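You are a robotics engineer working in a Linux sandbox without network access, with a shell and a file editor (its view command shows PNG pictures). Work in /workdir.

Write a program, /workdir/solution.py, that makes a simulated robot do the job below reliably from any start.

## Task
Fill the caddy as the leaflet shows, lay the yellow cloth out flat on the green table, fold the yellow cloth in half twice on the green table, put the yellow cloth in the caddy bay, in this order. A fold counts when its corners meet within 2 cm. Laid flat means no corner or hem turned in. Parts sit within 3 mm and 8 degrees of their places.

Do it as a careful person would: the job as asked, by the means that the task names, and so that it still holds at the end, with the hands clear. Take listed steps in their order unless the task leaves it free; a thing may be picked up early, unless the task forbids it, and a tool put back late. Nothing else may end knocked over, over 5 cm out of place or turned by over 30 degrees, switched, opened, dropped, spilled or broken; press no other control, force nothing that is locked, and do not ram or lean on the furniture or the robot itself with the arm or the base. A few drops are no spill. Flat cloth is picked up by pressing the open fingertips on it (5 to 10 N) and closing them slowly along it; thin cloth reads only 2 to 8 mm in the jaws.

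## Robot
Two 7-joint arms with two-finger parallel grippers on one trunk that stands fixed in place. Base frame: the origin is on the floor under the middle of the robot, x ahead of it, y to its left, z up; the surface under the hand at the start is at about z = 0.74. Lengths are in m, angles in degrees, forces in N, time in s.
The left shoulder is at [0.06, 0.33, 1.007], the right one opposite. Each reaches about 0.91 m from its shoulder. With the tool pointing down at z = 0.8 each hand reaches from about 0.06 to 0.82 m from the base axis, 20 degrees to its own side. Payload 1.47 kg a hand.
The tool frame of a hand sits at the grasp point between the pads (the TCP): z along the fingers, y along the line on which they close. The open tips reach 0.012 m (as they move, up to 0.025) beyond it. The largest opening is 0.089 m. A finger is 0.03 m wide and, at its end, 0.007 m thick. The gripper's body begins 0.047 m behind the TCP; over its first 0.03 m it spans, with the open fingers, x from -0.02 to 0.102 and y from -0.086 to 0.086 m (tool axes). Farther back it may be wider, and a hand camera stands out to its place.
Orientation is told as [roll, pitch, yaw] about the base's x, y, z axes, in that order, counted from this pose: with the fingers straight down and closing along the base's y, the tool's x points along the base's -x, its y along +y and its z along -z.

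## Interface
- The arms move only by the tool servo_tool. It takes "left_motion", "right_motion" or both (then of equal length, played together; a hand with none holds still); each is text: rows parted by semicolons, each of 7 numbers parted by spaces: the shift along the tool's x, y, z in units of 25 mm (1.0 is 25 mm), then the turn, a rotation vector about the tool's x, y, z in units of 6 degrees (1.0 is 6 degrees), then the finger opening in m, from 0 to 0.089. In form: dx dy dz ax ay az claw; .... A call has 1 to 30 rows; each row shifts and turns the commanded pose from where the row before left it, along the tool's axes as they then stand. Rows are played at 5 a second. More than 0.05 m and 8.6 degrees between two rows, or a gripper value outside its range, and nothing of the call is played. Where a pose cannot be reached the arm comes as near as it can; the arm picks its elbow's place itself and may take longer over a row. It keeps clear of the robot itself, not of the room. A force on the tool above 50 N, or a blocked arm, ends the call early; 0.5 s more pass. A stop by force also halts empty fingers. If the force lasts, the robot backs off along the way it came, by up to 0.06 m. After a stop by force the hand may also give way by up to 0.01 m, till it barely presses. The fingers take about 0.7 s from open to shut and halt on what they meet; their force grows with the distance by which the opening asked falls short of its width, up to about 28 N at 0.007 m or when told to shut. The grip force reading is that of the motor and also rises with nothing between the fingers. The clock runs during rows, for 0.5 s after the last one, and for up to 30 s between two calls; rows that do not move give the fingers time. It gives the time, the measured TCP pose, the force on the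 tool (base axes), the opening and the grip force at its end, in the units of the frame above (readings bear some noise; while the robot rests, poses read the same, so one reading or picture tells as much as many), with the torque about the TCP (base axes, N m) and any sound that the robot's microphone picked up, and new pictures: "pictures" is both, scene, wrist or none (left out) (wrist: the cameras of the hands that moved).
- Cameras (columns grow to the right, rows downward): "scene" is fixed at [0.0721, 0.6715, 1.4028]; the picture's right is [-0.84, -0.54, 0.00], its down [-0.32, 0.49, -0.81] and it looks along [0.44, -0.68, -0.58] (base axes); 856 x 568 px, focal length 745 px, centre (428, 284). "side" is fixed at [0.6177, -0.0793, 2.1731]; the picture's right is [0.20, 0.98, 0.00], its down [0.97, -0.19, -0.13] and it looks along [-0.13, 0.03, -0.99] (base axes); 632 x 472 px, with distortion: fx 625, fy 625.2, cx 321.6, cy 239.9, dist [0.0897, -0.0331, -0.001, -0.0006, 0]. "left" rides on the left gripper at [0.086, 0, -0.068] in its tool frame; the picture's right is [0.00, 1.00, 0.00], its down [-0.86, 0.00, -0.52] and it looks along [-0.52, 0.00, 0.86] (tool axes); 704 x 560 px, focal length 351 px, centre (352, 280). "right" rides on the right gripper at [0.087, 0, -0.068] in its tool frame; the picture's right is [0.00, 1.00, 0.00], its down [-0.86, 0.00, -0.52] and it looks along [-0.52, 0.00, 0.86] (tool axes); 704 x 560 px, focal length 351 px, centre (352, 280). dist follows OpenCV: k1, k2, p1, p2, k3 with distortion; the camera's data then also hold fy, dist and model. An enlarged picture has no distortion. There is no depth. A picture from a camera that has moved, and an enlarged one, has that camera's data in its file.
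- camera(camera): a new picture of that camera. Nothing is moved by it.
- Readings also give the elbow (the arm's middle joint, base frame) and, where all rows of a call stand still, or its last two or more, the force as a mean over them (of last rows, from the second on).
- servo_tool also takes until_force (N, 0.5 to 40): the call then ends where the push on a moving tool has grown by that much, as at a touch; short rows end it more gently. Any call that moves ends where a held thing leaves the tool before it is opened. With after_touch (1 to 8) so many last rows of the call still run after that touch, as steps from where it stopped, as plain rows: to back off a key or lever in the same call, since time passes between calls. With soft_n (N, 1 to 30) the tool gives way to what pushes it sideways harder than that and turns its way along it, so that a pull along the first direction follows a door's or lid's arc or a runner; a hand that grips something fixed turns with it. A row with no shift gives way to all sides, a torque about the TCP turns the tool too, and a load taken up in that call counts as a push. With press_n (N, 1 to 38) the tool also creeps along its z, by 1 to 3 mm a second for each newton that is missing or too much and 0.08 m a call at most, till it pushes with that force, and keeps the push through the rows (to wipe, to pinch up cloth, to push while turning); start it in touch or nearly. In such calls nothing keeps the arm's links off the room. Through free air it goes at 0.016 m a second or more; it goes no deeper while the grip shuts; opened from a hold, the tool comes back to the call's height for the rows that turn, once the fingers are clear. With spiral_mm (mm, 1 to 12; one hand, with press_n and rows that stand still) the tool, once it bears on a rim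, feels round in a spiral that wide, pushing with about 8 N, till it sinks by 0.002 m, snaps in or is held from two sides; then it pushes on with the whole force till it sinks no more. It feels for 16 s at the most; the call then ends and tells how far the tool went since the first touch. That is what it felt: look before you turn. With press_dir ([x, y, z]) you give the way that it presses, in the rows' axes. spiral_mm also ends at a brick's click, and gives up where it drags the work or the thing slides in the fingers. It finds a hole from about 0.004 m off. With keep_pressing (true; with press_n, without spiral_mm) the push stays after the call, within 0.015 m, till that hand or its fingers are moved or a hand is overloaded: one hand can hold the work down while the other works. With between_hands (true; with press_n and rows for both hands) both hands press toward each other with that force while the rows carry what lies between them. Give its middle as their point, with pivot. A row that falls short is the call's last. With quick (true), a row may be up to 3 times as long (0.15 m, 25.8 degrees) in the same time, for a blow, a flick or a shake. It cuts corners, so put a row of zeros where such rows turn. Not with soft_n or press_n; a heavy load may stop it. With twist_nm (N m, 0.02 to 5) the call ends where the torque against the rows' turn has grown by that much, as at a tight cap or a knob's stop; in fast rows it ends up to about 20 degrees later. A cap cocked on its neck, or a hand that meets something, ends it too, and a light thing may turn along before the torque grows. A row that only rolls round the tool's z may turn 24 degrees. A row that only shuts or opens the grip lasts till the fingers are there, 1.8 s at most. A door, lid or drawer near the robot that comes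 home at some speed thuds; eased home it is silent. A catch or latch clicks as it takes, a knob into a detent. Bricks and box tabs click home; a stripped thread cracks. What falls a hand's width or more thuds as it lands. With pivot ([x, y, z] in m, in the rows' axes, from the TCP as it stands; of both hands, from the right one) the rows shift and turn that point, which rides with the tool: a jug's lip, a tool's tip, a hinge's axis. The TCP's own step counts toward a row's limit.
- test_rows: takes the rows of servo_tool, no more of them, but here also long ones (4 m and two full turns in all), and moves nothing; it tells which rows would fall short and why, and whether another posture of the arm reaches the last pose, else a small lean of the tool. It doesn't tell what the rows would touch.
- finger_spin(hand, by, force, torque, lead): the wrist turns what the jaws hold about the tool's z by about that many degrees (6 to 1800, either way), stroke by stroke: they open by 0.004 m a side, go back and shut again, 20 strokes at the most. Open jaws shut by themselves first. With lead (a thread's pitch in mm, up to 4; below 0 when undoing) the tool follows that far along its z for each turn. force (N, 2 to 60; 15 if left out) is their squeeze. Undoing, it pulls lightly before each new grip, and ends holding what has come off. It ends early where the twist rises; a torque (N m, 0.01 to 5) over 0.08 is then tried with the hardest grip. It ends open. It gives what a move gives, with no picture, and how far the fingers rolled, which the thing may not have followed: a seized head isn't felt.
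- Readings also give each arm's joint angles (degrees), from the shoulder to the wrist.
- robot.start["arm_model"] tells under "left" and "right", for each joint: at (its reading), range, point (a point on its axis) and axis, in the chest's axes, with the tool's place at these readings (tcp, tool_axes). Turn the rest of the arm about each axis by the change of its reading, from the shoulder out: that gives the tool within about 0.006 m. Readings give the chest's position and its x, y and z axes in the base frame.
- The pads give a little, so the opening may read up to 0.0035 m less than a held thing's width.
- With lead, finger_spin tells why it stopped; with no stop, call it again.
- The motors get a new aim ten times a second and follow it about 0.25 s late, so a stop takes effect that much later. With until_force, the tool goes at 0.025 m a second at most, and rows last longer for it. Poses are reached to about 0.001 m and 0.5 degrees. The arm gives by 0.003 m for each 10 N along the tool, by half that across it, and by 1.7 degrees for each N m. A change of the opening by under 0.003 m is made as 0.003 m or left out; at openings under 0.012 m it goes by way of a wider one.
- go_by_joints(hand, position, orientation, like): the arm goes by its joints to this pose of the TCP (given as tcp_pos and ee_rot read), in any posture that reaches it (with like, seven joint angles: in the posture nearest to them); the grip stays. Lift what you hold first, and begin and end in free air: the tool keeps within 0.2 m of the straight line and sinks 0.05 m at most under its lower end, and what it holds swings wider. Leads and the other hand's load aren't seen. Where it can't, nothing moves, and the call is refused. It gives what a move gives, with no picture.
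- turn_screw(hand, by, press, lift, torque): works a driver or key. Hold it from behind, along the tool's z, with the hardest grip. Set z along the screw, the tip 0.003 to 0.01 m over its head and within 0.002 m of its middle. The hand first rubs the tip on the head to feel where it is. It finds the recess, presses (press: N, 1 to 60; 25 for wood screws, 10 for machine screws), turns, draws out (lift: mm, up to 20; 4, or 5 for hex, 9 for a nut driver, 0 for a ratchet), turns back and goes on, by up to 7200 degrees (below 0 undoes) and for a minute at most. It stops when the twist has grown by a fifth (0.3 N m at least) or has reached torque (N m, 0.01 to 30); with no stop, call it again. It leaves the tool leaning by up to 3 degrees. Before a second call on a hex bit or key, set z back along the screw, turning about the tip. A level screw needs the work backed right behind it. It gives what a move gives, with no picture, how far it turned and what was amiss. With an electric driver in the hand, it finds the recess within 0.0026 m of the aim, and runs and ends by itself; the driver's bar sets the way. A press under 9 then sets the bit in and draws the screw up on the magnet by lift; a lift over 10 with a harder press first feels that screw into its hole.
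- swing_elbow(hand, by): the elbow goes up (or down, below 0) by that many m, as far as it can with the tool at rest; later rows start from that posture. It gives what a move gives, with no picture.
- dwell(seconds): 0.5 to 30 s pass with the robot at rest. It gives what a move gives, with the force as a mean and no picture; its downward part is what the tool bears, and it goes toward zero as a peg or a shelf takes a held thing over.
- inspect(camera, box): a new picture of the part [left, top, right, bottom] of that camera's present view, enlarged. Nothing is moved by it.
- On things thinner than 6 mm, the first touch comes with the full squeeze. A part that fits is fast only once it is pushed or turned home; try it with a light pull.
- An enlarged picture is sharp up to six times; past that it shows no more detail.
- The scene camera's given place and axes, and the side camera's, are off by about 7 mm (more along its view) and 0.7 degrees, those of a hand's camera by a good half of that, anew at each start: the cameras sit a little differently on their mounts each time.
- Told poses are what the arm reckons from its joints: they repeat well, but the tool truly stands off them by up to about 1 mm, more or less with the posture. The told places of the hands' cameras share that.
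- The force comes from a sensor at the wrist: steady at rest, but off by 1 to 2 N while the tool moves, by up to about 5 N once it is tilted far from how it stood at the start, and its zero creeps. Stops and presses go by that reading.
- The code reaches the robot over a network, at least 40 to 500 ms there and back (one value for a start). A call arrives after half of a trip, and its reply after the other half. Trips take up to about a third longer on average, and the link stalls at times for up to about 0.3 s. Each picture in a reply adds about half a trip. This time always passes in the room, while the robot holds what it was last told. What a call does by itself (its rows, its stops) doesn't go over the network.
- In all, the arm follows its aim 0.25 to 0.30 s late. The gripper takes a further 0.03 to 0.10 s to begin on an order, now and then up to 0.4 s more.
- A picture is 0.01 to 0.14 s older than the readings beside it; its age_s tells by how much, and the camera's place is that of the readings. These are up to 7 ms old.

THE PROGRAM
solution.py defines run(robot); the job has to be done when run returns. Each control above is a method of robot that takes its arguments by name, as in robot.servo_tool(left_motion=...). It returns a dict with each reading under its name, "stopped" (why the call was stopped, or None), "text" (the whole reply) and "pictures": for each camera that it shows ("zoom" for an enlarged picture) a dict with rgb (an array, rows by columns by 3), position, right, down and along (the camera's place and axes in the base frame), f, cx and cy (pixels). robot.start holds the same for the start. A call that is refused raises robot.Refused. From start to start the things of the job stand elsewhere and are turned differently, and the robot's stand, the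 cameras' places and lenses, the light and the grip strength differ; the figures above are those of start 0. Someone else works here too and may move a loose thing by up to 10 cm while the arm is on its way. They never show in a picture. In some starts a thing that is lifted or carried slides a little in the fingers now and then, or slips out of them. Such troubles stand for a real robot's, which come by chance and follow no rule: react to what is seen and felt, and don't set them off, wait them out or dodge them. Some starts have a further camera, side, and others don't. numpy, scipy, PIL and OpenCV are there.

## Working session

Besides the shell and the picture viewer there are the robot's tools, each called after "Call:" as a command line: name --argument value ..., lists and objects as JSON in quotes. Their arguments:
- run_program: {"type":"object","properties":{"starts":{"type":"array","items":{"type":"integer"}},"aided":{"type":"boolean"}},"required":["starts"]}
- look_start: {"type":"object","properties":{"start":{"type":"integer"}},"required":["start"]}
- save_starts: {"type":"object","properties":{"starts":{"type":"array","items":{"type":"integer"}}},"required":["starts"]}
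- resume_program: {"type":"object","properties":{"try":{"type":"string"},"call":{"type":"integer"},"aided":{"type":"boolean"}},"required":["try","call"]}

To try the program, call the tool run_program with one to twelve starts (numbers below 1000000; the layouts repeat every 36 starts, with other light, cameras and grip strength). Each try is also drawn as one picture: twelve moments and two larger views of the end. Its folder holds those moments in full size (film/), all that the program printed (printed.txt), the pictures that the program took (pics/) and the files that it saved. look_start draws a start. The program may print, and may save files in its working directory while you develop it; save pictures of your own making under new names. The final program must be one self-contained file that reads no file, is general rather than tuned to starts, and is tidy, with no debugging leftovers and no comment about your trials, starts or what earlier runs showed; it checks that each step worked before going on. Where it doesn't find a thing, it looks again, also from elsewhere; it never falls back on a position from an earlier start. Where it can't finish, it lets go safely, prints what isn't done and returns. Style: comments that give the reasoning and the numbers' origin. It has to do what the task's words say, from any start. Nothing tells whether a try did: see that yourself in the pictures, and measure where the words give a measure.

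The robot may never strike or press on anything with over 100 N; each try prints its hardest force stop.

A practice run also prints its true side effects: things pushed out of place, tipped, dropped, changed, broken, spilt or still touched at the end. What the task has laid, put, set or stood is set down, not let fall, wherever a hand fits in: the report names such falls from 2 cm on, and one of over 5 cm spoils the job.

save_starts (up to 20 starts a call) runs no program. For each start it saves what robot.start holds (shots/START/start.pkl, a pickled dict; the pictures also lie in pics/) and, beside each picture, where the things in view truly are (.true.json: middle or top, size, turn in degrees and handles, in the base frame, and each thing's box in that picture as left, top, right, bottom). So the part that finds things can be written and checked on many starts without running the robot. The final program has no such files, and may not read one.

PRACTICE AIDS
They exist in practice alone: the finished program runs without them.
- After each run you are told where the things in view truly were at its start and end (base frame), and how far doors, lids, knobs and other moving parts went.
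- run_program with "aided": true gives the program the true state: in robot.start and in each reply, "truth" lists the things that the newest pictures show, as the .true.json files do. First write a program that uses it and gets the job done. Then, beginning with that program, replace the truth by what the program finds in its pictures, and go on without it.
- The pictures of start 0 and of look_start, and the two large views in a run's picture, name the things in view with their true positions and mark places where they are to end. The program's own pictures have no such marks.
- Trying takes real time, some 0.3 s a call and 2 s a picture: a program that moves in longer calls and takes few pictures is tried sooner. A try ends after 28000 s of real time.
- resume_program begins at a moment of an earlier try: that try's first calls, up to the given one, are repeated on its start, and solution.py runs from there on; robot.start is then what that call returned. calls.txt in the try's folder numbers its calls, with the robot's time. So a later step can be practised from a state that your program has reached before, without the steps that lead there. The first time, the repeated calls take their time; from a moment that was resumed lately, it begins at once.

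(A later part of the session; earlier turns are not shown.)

View /workdir/v/a.jpg

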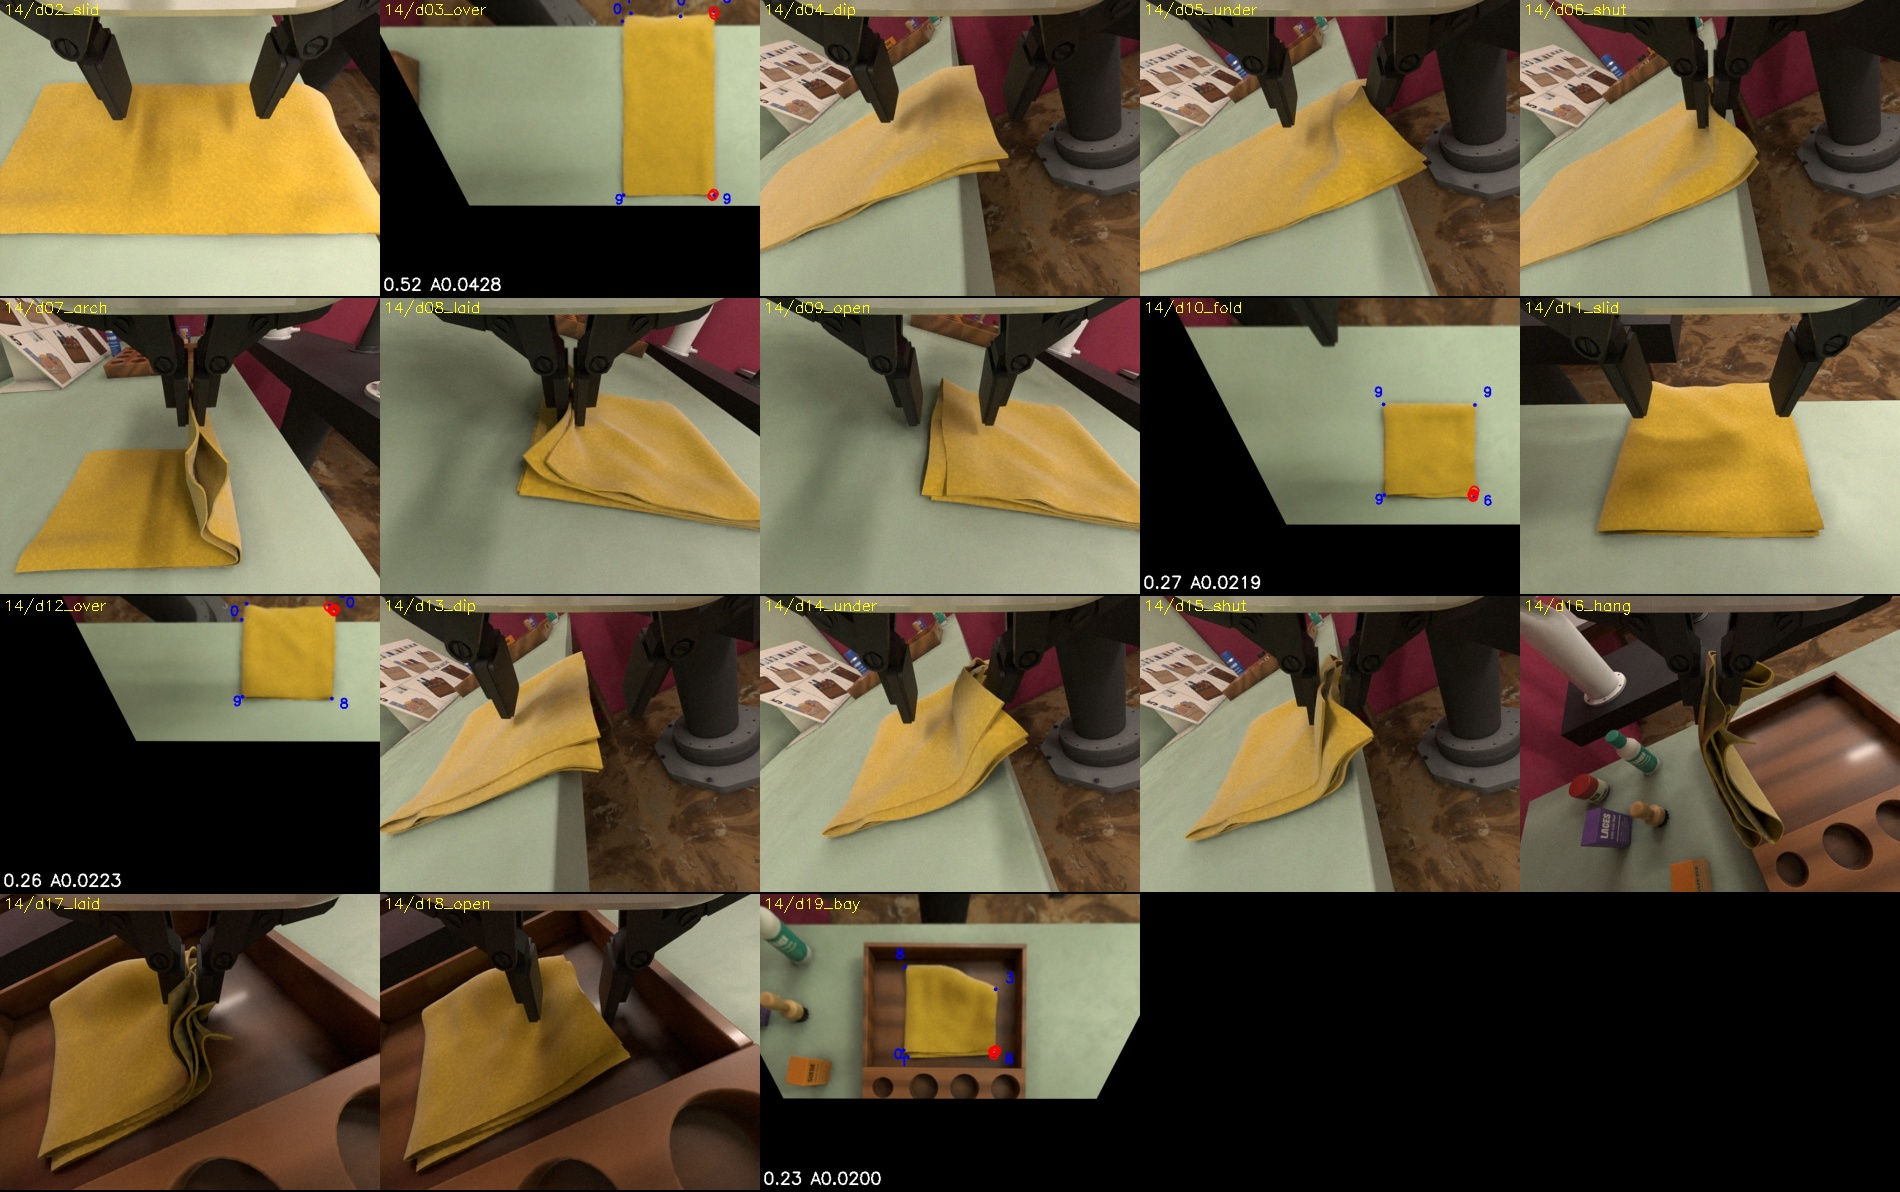

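```bash
cd /workdir && ls -la src tools && cat /tmp/lib.py && cat /tmp/e.py && cat /tmp/res14.py
```

```text
src:
total 144
drwxr-xr-x 2 agent agent  4096 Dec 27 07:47 .
drwxr-xr-x 9 agent agent  4096 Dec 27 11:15 ..
-rw-r--r-- 1 agent agent 13781 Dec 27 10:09 10_core.py
-rw-r--r-- 1 agent agent  2757 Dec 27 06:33 20_see.py
-rw-r--r-- 1 agent agent  8523 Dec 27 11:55 30_caddy.py
-rw-r--r-- 1 agent agent 11065 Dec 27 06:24 40_parts.py
-rw-r--r-- 1 agent agent  8720 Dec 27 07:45 50_bench.py
-rw-r--r-- 1 agent agent 16760 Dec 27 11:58 60_fill.py
-rw-r--r-- 1 agent agent  6532 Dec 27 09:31 70_cloth.py
-rw-r--r-- 1 agent agent 27276 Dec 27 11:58 80_handle.py
-rw-r--r-- 1 agent agent  9408 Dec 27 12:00 85_fold.py
-rw-r--r-- 1 agent agent  5989 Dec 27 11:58 dbg.py
-rw-r--r-- 1 agent agent   756 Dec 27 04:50 layouts.py

tools:
total 68
drwxr-xr-x 2 agent agent 4096 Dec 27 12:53 .
drwxr-xr-x 9 agent agent 4096 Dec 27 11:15 ..
-rwxr-xr-x 1 agent agent  149 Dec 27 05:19 build.sh
-rw-r--r-- 1 agent agent  507 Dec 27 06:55 cl.py
-rw-r--r-- 1 agent agent 1131 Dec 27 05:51 fake.py
-rw-r--r-- 1 agent agent 1072 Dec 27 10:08 flaws.py
-rw-r--r-- 1 agent agent 1489 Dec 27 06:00 gather.py
-rw-r--r-- 1 agent agent  476 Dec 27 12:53 grid.py
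-rwxr-xr-x 1 agent agent  134 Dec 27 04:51 last.sh
-rw-r--r-- 1 agent agent  757 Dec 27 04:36 mont.py
-rw-r--r-- 1 agent agent 1153 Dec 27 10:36 names.py
-rw-r--r-- 1 agent agent 1084 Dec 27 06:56 resume.py
-rw-r--r-- 1 agent agent  599 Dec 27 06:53 rows.py
-rwxr-xr-x 1 agent agent  800 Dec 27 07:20 see.sh
-rw-r--r-- 1 agent agent 1188 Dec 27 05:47 seg.py
-rw-r--r-- 1 agent agent  755 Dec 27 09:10 tab.py
-rw-r--r-- 1 agent agent  263 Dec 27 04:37 tr.py
def C(bench,tag,hand='left',pic=True):
    v=bench.rig.look(hand); pic and save(tag,v.rgb[::-1,::-1] if v.axes[2,1]>0 or 1 else v.rgb); c=cloth_truth()[0]; log('  C',tag,c.round(3).tolist()); return c
def G(c): iu=np.triu_indices(4,1); return '%.0f(%.0f)'%(1000*np.linalg.norm(c[:,None]-c,axis=2)[iu].max(),1000*np.linalg.norm(c[:,None,:2]-c[:,:2],axis=2)[iu].max())
def tipped(yaw, facing, tilt, slant):
    """orientation: jaws close in the upright plane of direction `facing` (deg)"""
    f=towards(facing); cos,sin=towards(tilt)
    fingers=lifted(sin*f,-cos)*towards(slant)[0]+lifted(left_of(f),0)*towards(slant)[1]
    lean=unit(fingers[:2])*np.degrees(np.arccos(-fingers[2]))
    return Pose((0,0),0,yaw+wrap(heading(lean_matrix(lean).T@lifted(cos*f,sin))-90-yaw,180),lean)
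def rear_at(pose,facing,opening,xy,z,slant):
    """the leading corner of the rear finger's inner face at this place"""
    side=np.sign(pose.axes[:2,1]@towards(facing))
    corner=(0.015*np.sign(-pose.axes[2,0])*min(abs(slant)/5,1),-side*opening/2,tip_reach(opening))
    tip=pose.world(corner); mid=pose.world((0,-side*opening/2,tip_reach(opening))); n=left_of(towards(facing))
    return pose.shifted(lifted(xy,z)-tip+lifted(((tip-mid)[:2]@n)*n,0))
def glide(rig,hand,stations,speed=0.03):
    rows=[]; a,wa=rig.commanded(hand),rig.asked[hand]
    for b,wb in stations:
        n=int(np.ceil(max(np.linalg.norm(b.p-a.p)/(speed/5),abs(wb-wa)/0.008,np.hypot(b.yaw-a.yaw,np.linalg.norm(b.lean-a.lean))/6,1)))
        rows+=[a.mix(b,i/n).row_to(a.mix(b,(i+1)/n),wa+(wb-wa)*i/n) for i in range(n)]; a,wa=b,wb
    rig.aim[hand]=a; rig.asked[hand]=wa
    return rig.play({hand:rows+[[0]*6+[wa]]})
def slide(bench,xy,across,moves,yaw=180):
    rig=bench.rig; p=Pinch(xy,across,0.08); pose=p.pose(bench,'left',yaw); hover(bench,{'left':p},{'left':pose})
    rig.go({'left':pose.shifted((0,0,0.02))}); press_down(rig,'left',pose,0.08); z=rig.pose('left').p[2]
    rig.go({'left':[Pose(q,z,pose.yaw+t) for q,t in moves]},speed=0.06,settle=1,**{**pressing(pose),'press_n':5}); log('  SLID',rig.pose('left').p,moves[-1])
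    rig.go({'left':rig.pose('left').shifted((0,0,0.05))}); return C(bench,'slid')
def scoop(bench,y,L,yaw,TH,SL,W=0.072):
    rig=bench.rig; o=tipped(yaw,0,TH,SL); f=bench.front; at=lambda x,z,w:(rear_at(o,0,w,(f+x,y),TABLE+z,SL),w)
    bench.travel('left',at(-L-0.012,0.035,W)[0],W)
    glide(rig,'left',[at(-L-0.012,-0.022,W)],0.06); C(bench,'dip')
    glide(rig,'left',[at(-0.013,-0.022,W),at(-0.004,0,W-0.015),at(0,0.005,W-0.025)]); C(bench,'under')
    glide(rig,'left',[at(0,0.006,0.014)]); rig.fingers(['left'],[0.0]); print('w%.1f'%(1000*rig.width('left')),end=' '); C(bench,'shut')
    return o
def fold2(bench,o,Y,TH,SL,L=0.024,t=0.01,TE=-15):
    rig=bench.rig; a,b,c,d=corners_from(o,towards(-90)); m=(a+b+c+d)/4; along=unit(c+d-a-b); f=bench.front; turn=wrap(180-heading(along))
    slide(bench,m,along,[((f+0.17,Y),turn),((f+SIDE/2-L,Y),turn)],180)
    o=look_at_cloth(bench,np.array([f+0.12,Y]),0.42); show(o,'over'); q=corners_from(o,towards(180)); log('OVER',q,f)
    far=(q[2]+q[3])/2; y=(q[0]+q[1])[1]/2+t; L=f-(q[0]+q[1])[0]/2; print('L%.0f'%(1000*L),end=' ')
    yaw=scoop(bench,y,L,270,TH,SL).yaw
    held=0.02; first=np.array([f,y]); last=far+(-held,t); R=SIDE/2-held; way=[]
    for u,h in((0.04,0.25),(0.15,0.56),(0.5,0.78),(0.8,0.52),(0.97,0.16),(1,0)):
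        way.append(rear_at(tipped(yaw,0,TH+(TE-TH)*min(1,1.2*u),SL),0,0,first+u*(last-first),TABLE+max(h*R,0.012),SL))
    rig.go({'left':way[:3]},speed=0.1,settle=1); C(bench,'arch'); rig.go({'left':way[3:]},speed=0.1,settle=1); print('laid',G(C(bench,'laid')),end=' ')
    rig.fingers(['left'],[0.014]*3); rig.go({'left':rig.commanded('left').shifted((0.015,0,0))},grip=0.04,speed=0.05,settle=1); print('open',G(C(bench,'open')),end=' ')
    rig.go({'left':rig.commanded('left').shifted((0.025,0,0.002))},speed=0.05);rig.go({'left':rig.commanded('left').shifted((0,0,0.05))})
    return look_at_fold(bench,far-(0.074,0),SIDE/2,0.3)
def tobay(bench,o,Y,TH,SL,rot,L=0.024,t=0.01,TE=15):
    rig=bench.rig; caddy=bench.caddy; a,b,c,d=corners_from(o,towards(180)); m=(a+b+c+d)/4; f=bench.front
    across=unit(a-b) if not rot else unit(d-a); turn=wrap(90-heading(across),180) if not rot else rot+wrap(-heading(across),180)
    slide(bench,m,across,[((f+0.11,Y),turn),((f+SIDE/4-L,Y),turn)],180 if not rot else 135)
    o=look_at_cloth(bench,np.array([f+0.06,Y]),0.32,TABLE+0.004); show(o,'over'); q=corners_from(o,towards(180)); y=(q[0]+q[1])[1]/2+t; L=f-(q[0]+q[1])[0]/2; print('L%.0f'%(1000*L),G(cloth_truth()[0]),end=' ')
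    yaw=scoop(bench,y,L,270,TH,SL).yaw; print('shut',G(cloth_truth()[0]),end=' ')
    P=lambda xy,h,fa,th,sl:rear_at(tipped(yaw+fa,fa,th,sl),fa,0,xy,TABLE+h,sl); B=lambda yy:caddy.world(BAY_MIDDLE+(t,yy))
    way=[P((f+0.03,y),0.08,0,TH,SL),P((f+0.13,y-0.02),0.19,-20,TE,SL/2),P((f+0.15,(y+B(0.2)[1])/2),0.19,-70,TE,0)]+[P(B(yy),h,-90+SL,TE,0) for yy,h in((-0.1,0.19),(-0.09,0.14),(-0.06,0.115),(0,0.065),(0.04,0.028),(0.055,0.014))]
    rig.go({'left':way[:4]},speed=0.12,settle=3); print('hang',G(C(bench,'hang')),end=' '); rig.go({'left':way[4:]},speed=0.1,settle=1); print('laid',G(C(bench,'laid')),end=' '); u=-towards(-90+SL)
    rig.fingers(['left'],[0.014]*3); rig.go({'left':rig.commanded('left').shifted(lifted(0.013*u,0.004))},grip=0.04,speed=0.05,settle=1); print('open',G(C(bench,'open')),end=' ')
    rig.go({'left':rig.commanded('left').shifted(lifted(0.015*u,0.002))},speed=0.05);rig.go({'left':rig.commanded('left').shifted((0,0,0.06))})
    return look_at_fold(bench,caddy.world(BAY_MIDDLE),SIDE/2,0.34)
def run(robot):
    global SPY
    SPY=robot=Spy(robot); bench=resumed(robot); rig=bench.rig
    o=look_at_fold(bench,np.array([bench.front+0.135,bench.caddy.xy[1]+0.335]),SIDE,0.4)
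    o=fold2(bench,o,0.52,30,-20); o=tobay(bench,o,0.52,30,-20,90)
RES= {'arm': {'left': {'at': [39.14, -16.21, -14.15, 116.64, -4.0, 79.1, -153.78], 'range': [[-175.0, 175.0], [-116.0, 118.0], [-175.0, 175.0], [-3.0, 181.0], [-175.0, 175.0], [-95.0, 178.0], [-175.0, 175.0]], 'point': [[0.06, 0.33, 0.0], [0.06, 0.33, 0.0], [-0.0035, 0.3816, 0.2813], [0.0426, 0.3607, 0.2956], [0.3596, 0.2102, 0.3069], [0.3596, 0.2102, 0.3069], [0.4278, 0.1765, 0.2099]], 'axis': [[0.0, 0.0, -1.0], [0.6313, 0.7756, 0.0], [0.2166, -0.1763, -0.9602], [0.4301, 0.9002, -0.0683], [-0.8805, 0.4349, 0.1885], [0.4429, 0.8966, 0.0003], [-0.0006, 0.0, 1.0]], 'slides': [False, False, False, False, False, False, False], 'tcp': [0.4279, 0.1765, 0.0602], 'tool_axes': [[-1.0, 0.0012, -0.0006], [0.0012, 1.0, 0.0], [0.0006, 0.0, -1.0]]}, 'right': {'at': [81.11, -31.66, -48.18, 122.66, -23.42, 80.52, -138.22], 'range': [[-175.0, 175.0], [-116.0, 118.0], [-175.0, 175.0], [-3.0, 181.0], [-175.0, 175.0], [-95.0, 178.0], [-175.0, 175.0]], 'point': [[0.06, -0.33, 0.0], [0.06, -0.33, 0.0], [0.0362, -0.4819, 0.2494], [0.0795, -0.4585, 0.2678], [0.3612, -0.2494, 0.2815], [0.3612, -0.2494, 0.2815], [0.4181, -0.199, 0.1845]], 'axis': [[0.0, 0.0, 1.0], [-0.988, 0.1545, 0.0], [-0.0811, -0.5186, 0.8512], [-0.5609, 0.7297, 0.3911], [0.7374, 0.6551, -0.1647], [-0.6642, 0.7475, -0.001], [0.0006, -0.0007, -1.0]], 'slides': [False, False, False, False, False, False, False], 'tcp': [0.4182, -0.1991, 0.0348], 'tool_axes': [[-1.0, 0.0027, -0.0006], [0.0027, 1.0, -0.0007], [0.0006, -0.0007, -1.0]]}}, 'chest': [0.0001, 0.0, 1.0071], 'mount': {'left': [0.0005, 0.0009, -0.0079, -0.0027, 0.0022, 0.0057]}, 'caddy': [0.53, -0.01], 'leaf': [0.7825, -0.013333333333333343, 0.0]}

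def resumed(robot):
    robot.start=dict(robot.start); robot.start.setdefault('arm_model',RES['arm']); robot.start.setdefault('chest position',RES['chest'])
    rig=Rig(robot); b=Bench(rig); b.caddy=Caddy(RES['caddy'],0); b.leaflet=Spot(RES['leaf'][:2],RES['leaf'][2]); b.front=b.caddy.xy[0]-0.208; b.right_end=b.caddy.xy[1]-0.508
    b.stowed=set(PARTS); robot.truth.setdefault('wooden caddy',{'centre':RES['caddy']})
    for h,m in RES['mount'].items(): rig.mount[h]=np.array(m)
    return b
```

```bash
cd /workdir && cat src/10_core.py
```

```text
from functools import cached_property
from itertools import product

import numpy as np
import cv2
from scipy.ndimage import gaussian_filter1d, map_coordinates
from scipy.optimize import least_squares, minimize
from scipy.spatial.transform import Rotation

# ---------------------------------------------------------------- the robot

TABLE = 0.74                # table height, from the task's text
TIP = 0.025                 # nearly shut fingertips reach this far beyond the TCP
WIDE = 0.089                # largest opening
SHOULDER = {"left": np.array([0.06, 0.33, 1.007]), "right": np.array([0.06, -0.33, 1.007])}
# From the arm model: upper arm and forearm together are 0.649 m long; the TCP lies
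# 0.247 m beyond the wrist along the tool and 0.076 m beside it.
ARM, WRIST_BACK, WRIST_SIDE = 0.649, 0.247, 0.076
DOWN = np.diag([-1.0, 1.0, -1.0])   # tool axes at roll, pitch and yaw 0


class Trouble(Exception):
    """A step did not go as planned; the caller looks again and decides anew."""


def unit(v):
    return np.asarray(v, float) / max(np.linalg.norm(v), 1e-9)


def heading(v):
    return np.degrees(np.arctan2(v[1], v[0]))


def towards(angle):
    return np.array([np.cos(np.radians(angle)), np.sin(np.radians(angle))])


def wrap(angle, period=360.0):
    return (angle + period / 2) % period - period / 2


def lean_matrix(lean):
    return cv2.Rodrigues(np.radians([lean[1], -lean[0], 0.0]))[0]


class Pose:
    """A TCP pose: place, yaw, and lean (the level direction in which the fingers point
    away from straight down; its length is the angle). The yaw is not wrapped, so that
    a move between two poses turns the way that the last joint has room for."""

    def __init__(self, xy, z, yaw, lean=(0.0, 0.0)):
        self.p = np.array([xy[0], xy[1], z], float)
        self.yaw = float(yaw)
        self.lean = np.array(lean, float)
        c, s = towards(yaw)
        self.axes = lean_matrix(self.lean) @ np.array([[c, -s, 0], [s, c, 0], [0, 0, 1]]) @ DOWN

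    def world(self, points):
        return self.p + np.asarray(points) @ self.axes.T

    def at(self, z):
        return Pose(self.p, z, self.yaw, self.lean)

    def shifted(self, d):
        return Pose(self.p + d, self.p[2] + d[2], self.yaw, self.lean)

    def mix(self, other, t):
        p = self.p + t * (other.p - self.p)
        return Pose(p, p[2], self.yaw + t * (other.yaw - self.yaw), self.lean + t * (other.lean - self.lean))

    def row_to(self, other, opening):
        """The servo's row, in its units of 25 mm and 6 degrees."""
        spin = Rotation.from_matrix(self.axes.T @ other.axes).as_rotvec(degrees=True)
        return [*(self.axes.T @ (other.p - self.p) / 0.025), *(spin / 6), opening]


def azimuth(hand, p):
    return heading(np.asarray(p[:2]) - SHOULDER[hand][:2])


def mid_yaw(hand, p):
    """The yaw at which the last joint is in the middle of its range."""
    return azimuth(hand, p) + (180.0 if hand == "left" else -180.0)


def yaw_choices(hand, p, yaw, period=180.0):
    """The yaws, whole periods apart, that the last joint (175 degrees each way) allows."""
    all_turns = yaw + period * np.arange(-round(720 / period), round(720 / period) + 1)
    return [y for y in all_turns if abs(y - mid_yaw(hand, p)) <= 172]


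def stretch_of(hand, pose):
    """Distance from shoulder to wrist at this pose."""
    z = pose.axes[:, 2]
    d = pose.p - WRIST_BACK * z - SHOULDER[hand]
    along = d @ z
    return np.hypot(along, np.linalg.norm(d - along * z) - WRIST_SIDE)


def reaching(hand, xy, z, yaw, spare=0.02):
    """The pose at this place with the least outward lean that brings it into reach."""
    out = towards(azimuth(hand, xy))
    for angle in range(0, 76, 3):
        pose = Pose(xy, z, yaw, angle * out)
        if stretch_of(hand, pose) <= ARM - spare:
            break
    return pose


class Arm:
    """The arm's kinematics, from the model that the robot gives at the start."""

    def __init__(self, hand, start):
        model, chest = start["arm_model"][hand], np.array(start["chest position"])
        self.hand, self.at, self.range = hand, np.array(model["at"]), np.array(model["range"])
        self.axis, self.point = [unit(a) for a in model["axis"]], np.array(model["point"]) + chest
        self.tcp, self.tool = np.array(model["tcp"]) + chest, np.array(model["tool_axes"]).T

    def forward(self, joints):
        """The TCP, the tool's axes, and a point on each joint's axis and its direction."""
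        turn, shift, points, axes = np.eye(3), np.zeros(3), [], []
        for axis, point, angle in zip(self.axis, self.point, np.radians(joints - self.at)):
            points.append(turn @ point + shift)
            axes.append(turn @ axis)
            turn = turn @ cv2.Rodrigues(axis * angle)[0]
            shift = points[-1] - turn @ point
        return turn @ self.tcp + shift, turn @ self.tool, np.array(points), np.array(axes)

    def solve(self, pose):
        """The joint angles for a pose with the elbow straight up (third joint at 0), which
        keeps it from the wall and the wrist from its ends; None if there are none."""
        if stretch_of(self.hand, pose) > ARM:
            return None
        sign = 1 if self.hand == "left" else -1
        joints = np.array([azimuth(self.hand, pose.p), 10, 0, 95, 0, 70, sign * (pose.yaw - mid_yaw(self.hand, pose.p))])
        free = np.arange(7) != 2
        for _ in range(25):
            tcp, tool, points, axes = self.forward(joints)
            miss = np.concatenate([pose.p - tcp, 0.3 * cv2.Rodrigues(pose.axes @ tool.T)[0].ravel()])
            if np.linalg.norm(miss) < 0.0005:
                # The elbow is straight at 23 degrees; near that the tool can't be steered.
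                inside = np.all(joints > self.range[:, 0] + 5) and np.all(joints < self.range[:, 1] - 5) and joints[3] > 40
                return joints if inside and abs(joints[4]) < 100 else None
            slopes = np.vstack([np.cross(axes, tcp - points).T, 0.3 * axes.T])[:, free]
            step = np.degrees(np.linalg.solve(slopes.T @ slopes + 1e-5 * np.eye(6), slopes.T @ miss))
            joints[free] += step * min(1, 25 / np.abs(step).max())
        return None


class Rig:
    """Moves in the base frame, on top of the robot's rows."""

    def __init__(self, robot):
        self.robot = robot
        self.now = dict(robot.start)
        self.arms = {h: Arm(h, robot.start) for h in SHOULDER}
        self.asked = {h: 0.0 if self.width(h) < 0.012 else self.width(h) for h in SHOULDER}
        self.aim = {h: None for h in SHOULDER}              # the commanded poses, where known
        self.mount = {h: np.zeros(6) for h in SHOULDER}     # corrections of the hand cameras

    def note(self, reply):
        self.now.update(reply)
        return reply

    @staticmethod
    def check(stopped):
        if stopped:
            raise Trouble(stopped)

    def width(self, hand):
        return self.now[hand + "_grip_width"]

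    def force(self, hand):
        return np.array(self.now[hand + "_contact_force"], float)

    def joints(self, hand):
        return np.array(self.now[hand + "_joint angles"], float)

    def pose(self, hand):
        p, joints = self.now[hand + "_tcp_pos"], self.joints(hand)
        axes = Rotation.from_euler("xyz", self.now[hand + "_ee_rot"], degrees=True).as_matrix() @ DOWN
        lean = unit(axes[:2, 2]) * np.degrees(np.arccos(np.clip(-axes[2, 2], -1, 1)))
        yaw = heading(lean_matrix(lean).T @ axes @ DOWN[:, 0])
        near = mid_yaw(hand, p) + (joints[6] if hand == "left" else -joints[6])
        return Pose(p, p[2], near + wrap(yaw - near), lean)

    def commanded(self, hand):
        """Rows count from the commanded pose. The arm rests up to 1 mm and 0.5 degrees off
        it, so the reading stands in for it only where it is not known."""
        aim = self.aim[hand]
        return aim if aim is not None and self.is_at(hand, aim, 0.002, 1.0) else self.pose(hand)

    def is_at(self, hand, pose, within=0.003, degrees=2.5):
        now = self.pose(hand)
        return (np.linalg.norm(now.p - pose.p) < within
                and np.hypot(now.yaw - pose.yaw, np.linalg.norm(now.lean - pose.lean)) < degrees)

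    def swing(self, hand, pose, joints):
        """Goes to a pose by the joints, each turning evenly to these angles. The robot refuses
        a swing that strays far from the straight line; such a one is made in three parts."""
        def attempt(position, axes, like):
            angles = Rotation.from_matrix(axes @ DOWN).as_euler("xyz", degrees=True)
            try:
                self.note(self.robot.go_by_joints(hand=hand, position=position.tolist(), orientation=angles.tolist(), like=like.tolist()))
            except self.robot.Refused:
                return "the move was refused"
            return self.now["stopped"]

        first, self.aim[hand] = self.joints(hand), pose
        stopped = attempt(pose.p, pose.axes, joints)
        if stopped == "the move was refused":
            for between in (first + (joints - first) / 3, joints - (joints - first) / 3):
                self.check(attempt(*self.arms[hand].forward(between)[:2], between))
            stopped = attempt(pose.p, pose.axes, joints)
        return stopped

    def play(self, rows, **options):
        """Plays rows of any number; tells why they were stopped, or None."""
        if "press_n" in options:
            self.aim.update({hand: None for hand in rows})
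        for i in range(0, len(next(iter(rows.values()))), 30):
            texts = {h + "_motion": ";".join(" ".join("%.5f" % v for v in row) for row in r[i:i + 30])
                     for h, r in rows.items()}
            if self.note(self.robot.servo_tool(**texts, **options))["stopped"]:
                self.aim.update({hand: None for hand in rows})
                return self.now["stopped"]
        return None

    def go(self, ways, grip=None, speed=0.22, settle=0, **options):
        """Moves one or both hands, in step, through their lists of poses."""
        ways = {h: [self.commanded(h)] + (w if isinstance(w, list) else [w]) for h, w in ways.items()}
        for hand in ways if grip is not None else ():
            self.asked[hand] = grip
        rows = {h: [] for h in ways}
        turn = 16.0 if options.get("quick") else 8.0        # degrees a row; 8.6 are allowed
        for k in range(len(next(iter(ways.values()))) - 1):
            count = max(max(np.linalg.norm(w[k + 1].p - w[k].p) / (speed / 5),
                            np.hypot(w[k + 1].yaw - w[k].yaw, np.linalg.norm(w[k + 1].lean - w[k].lean)) / turn)
                        for w in ways.values())
            count = max(1, int(np.ceil(count)))
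            for hand, w in ways.items():
                steps = [w[k].mix(w[k + 1], i / count) for i in range(count + 1)]
                rows[hand] += [a.row_to(b, self.asked[hand]) for a, b in zip(steps, steps[1:])]
        for hand in ways:
            self.aim[hand] = ways[hand][-1]
            rows[hand] += [[0] * 6 + [self.asked[hand]]] * settle
        return self.play(rows, **options)

    def fingers(self, hands, openings, **options):
        """Sets the openings one after the other, with the tools at rest."""
        for hand in hands:
            self.asked[hand] = openings[-1]
        return self.play({h: [[0] * 6 + [w] for w in openings] for h in hands}, **options)

    def look(self, hand):
        picture = self.note(self.robot.camera(camera=hand))["pictures"][hand]
        return View(picture, self.mount[hand], self.width(hand))


class View:
    """A picture with its pinhole camera, corrected by a shift and a turn in its own axes."""

    def __init__(self, picture, mount=np.zeros(6), opening=WIDE):
        self.rgb, self.opening = picture["rgb"], opening
        self.told_origin = np.array(picture["position"], float)
        told = np.column_stack([picture["right"], picture["down"], picture["along"]])
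        self.told_axes = Rotation.from_matrix(told).as_matrix()
        self.lens = np.array([[picture["f"], 0, picture["cx"] - 0.5],
                              [0, picture.get("fy", picture["f"]), picture["cy"] - 0.5], [0, 0, 1]])
        if picture.get("dist") is not None:
            self.rgb = cv2.undistort(self.rgb, self.lens, np.array(picture["dist"], float))
        self.correct(mount)

    @cached_property
    def image(self):
        return balanced(self.rgb)

    @cached_property
    def masks(self):
        return colour_masks(self.image)

    def correct(self, mount):
        self.origin = self.told_origin + self.told_axes @ mount[:3]
        self.axes = self.told_axes @ Rotation.from_rotvec(mount[3:]).as_matrix()

    def pixel(self, points):
        q = (np.asarray(points, float) - self.origin) @ self.axes @ self.lens.T
        return q[..., :2] / np.maximum(q[..., 2:], 1e-6)

    def pixel_size(self, point):
        return max((point - self.origin) @ self.axes[:, 2], 0.02) / self.lens[0, 0]

    def point(self, pixels, z):
        """Where the rays through these pixels meet the level z."""
        pixels = np.asarray(pixels, float)
        rays = np.concatenate([pixels, np.ones_like(pixels[..., :1])], -1) @ np.linalg.inv(self.lens).T @ self.axes.T
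        return self.origin + rays * (z - self.origin[2]) / rays[..., 2:]

    def from_above(self, image, corner, size, z, step=0.001):
        """The image laid out on the level z: rows run along x and columns along y from the corner."""
        level = np.column_stack([[0, step, 0], [step, 0, 0], np.array([*corner, z]) - self.origin])
        shape = (int(size[1] / step), int(size[0] / step))
        return cv2.warpPerspective(image, self.lens @ self.axes.T @ level, shape,
                                   flags=cv2.INTER_LINEAR | cv2.WARP_INVERSE_MAP)
```

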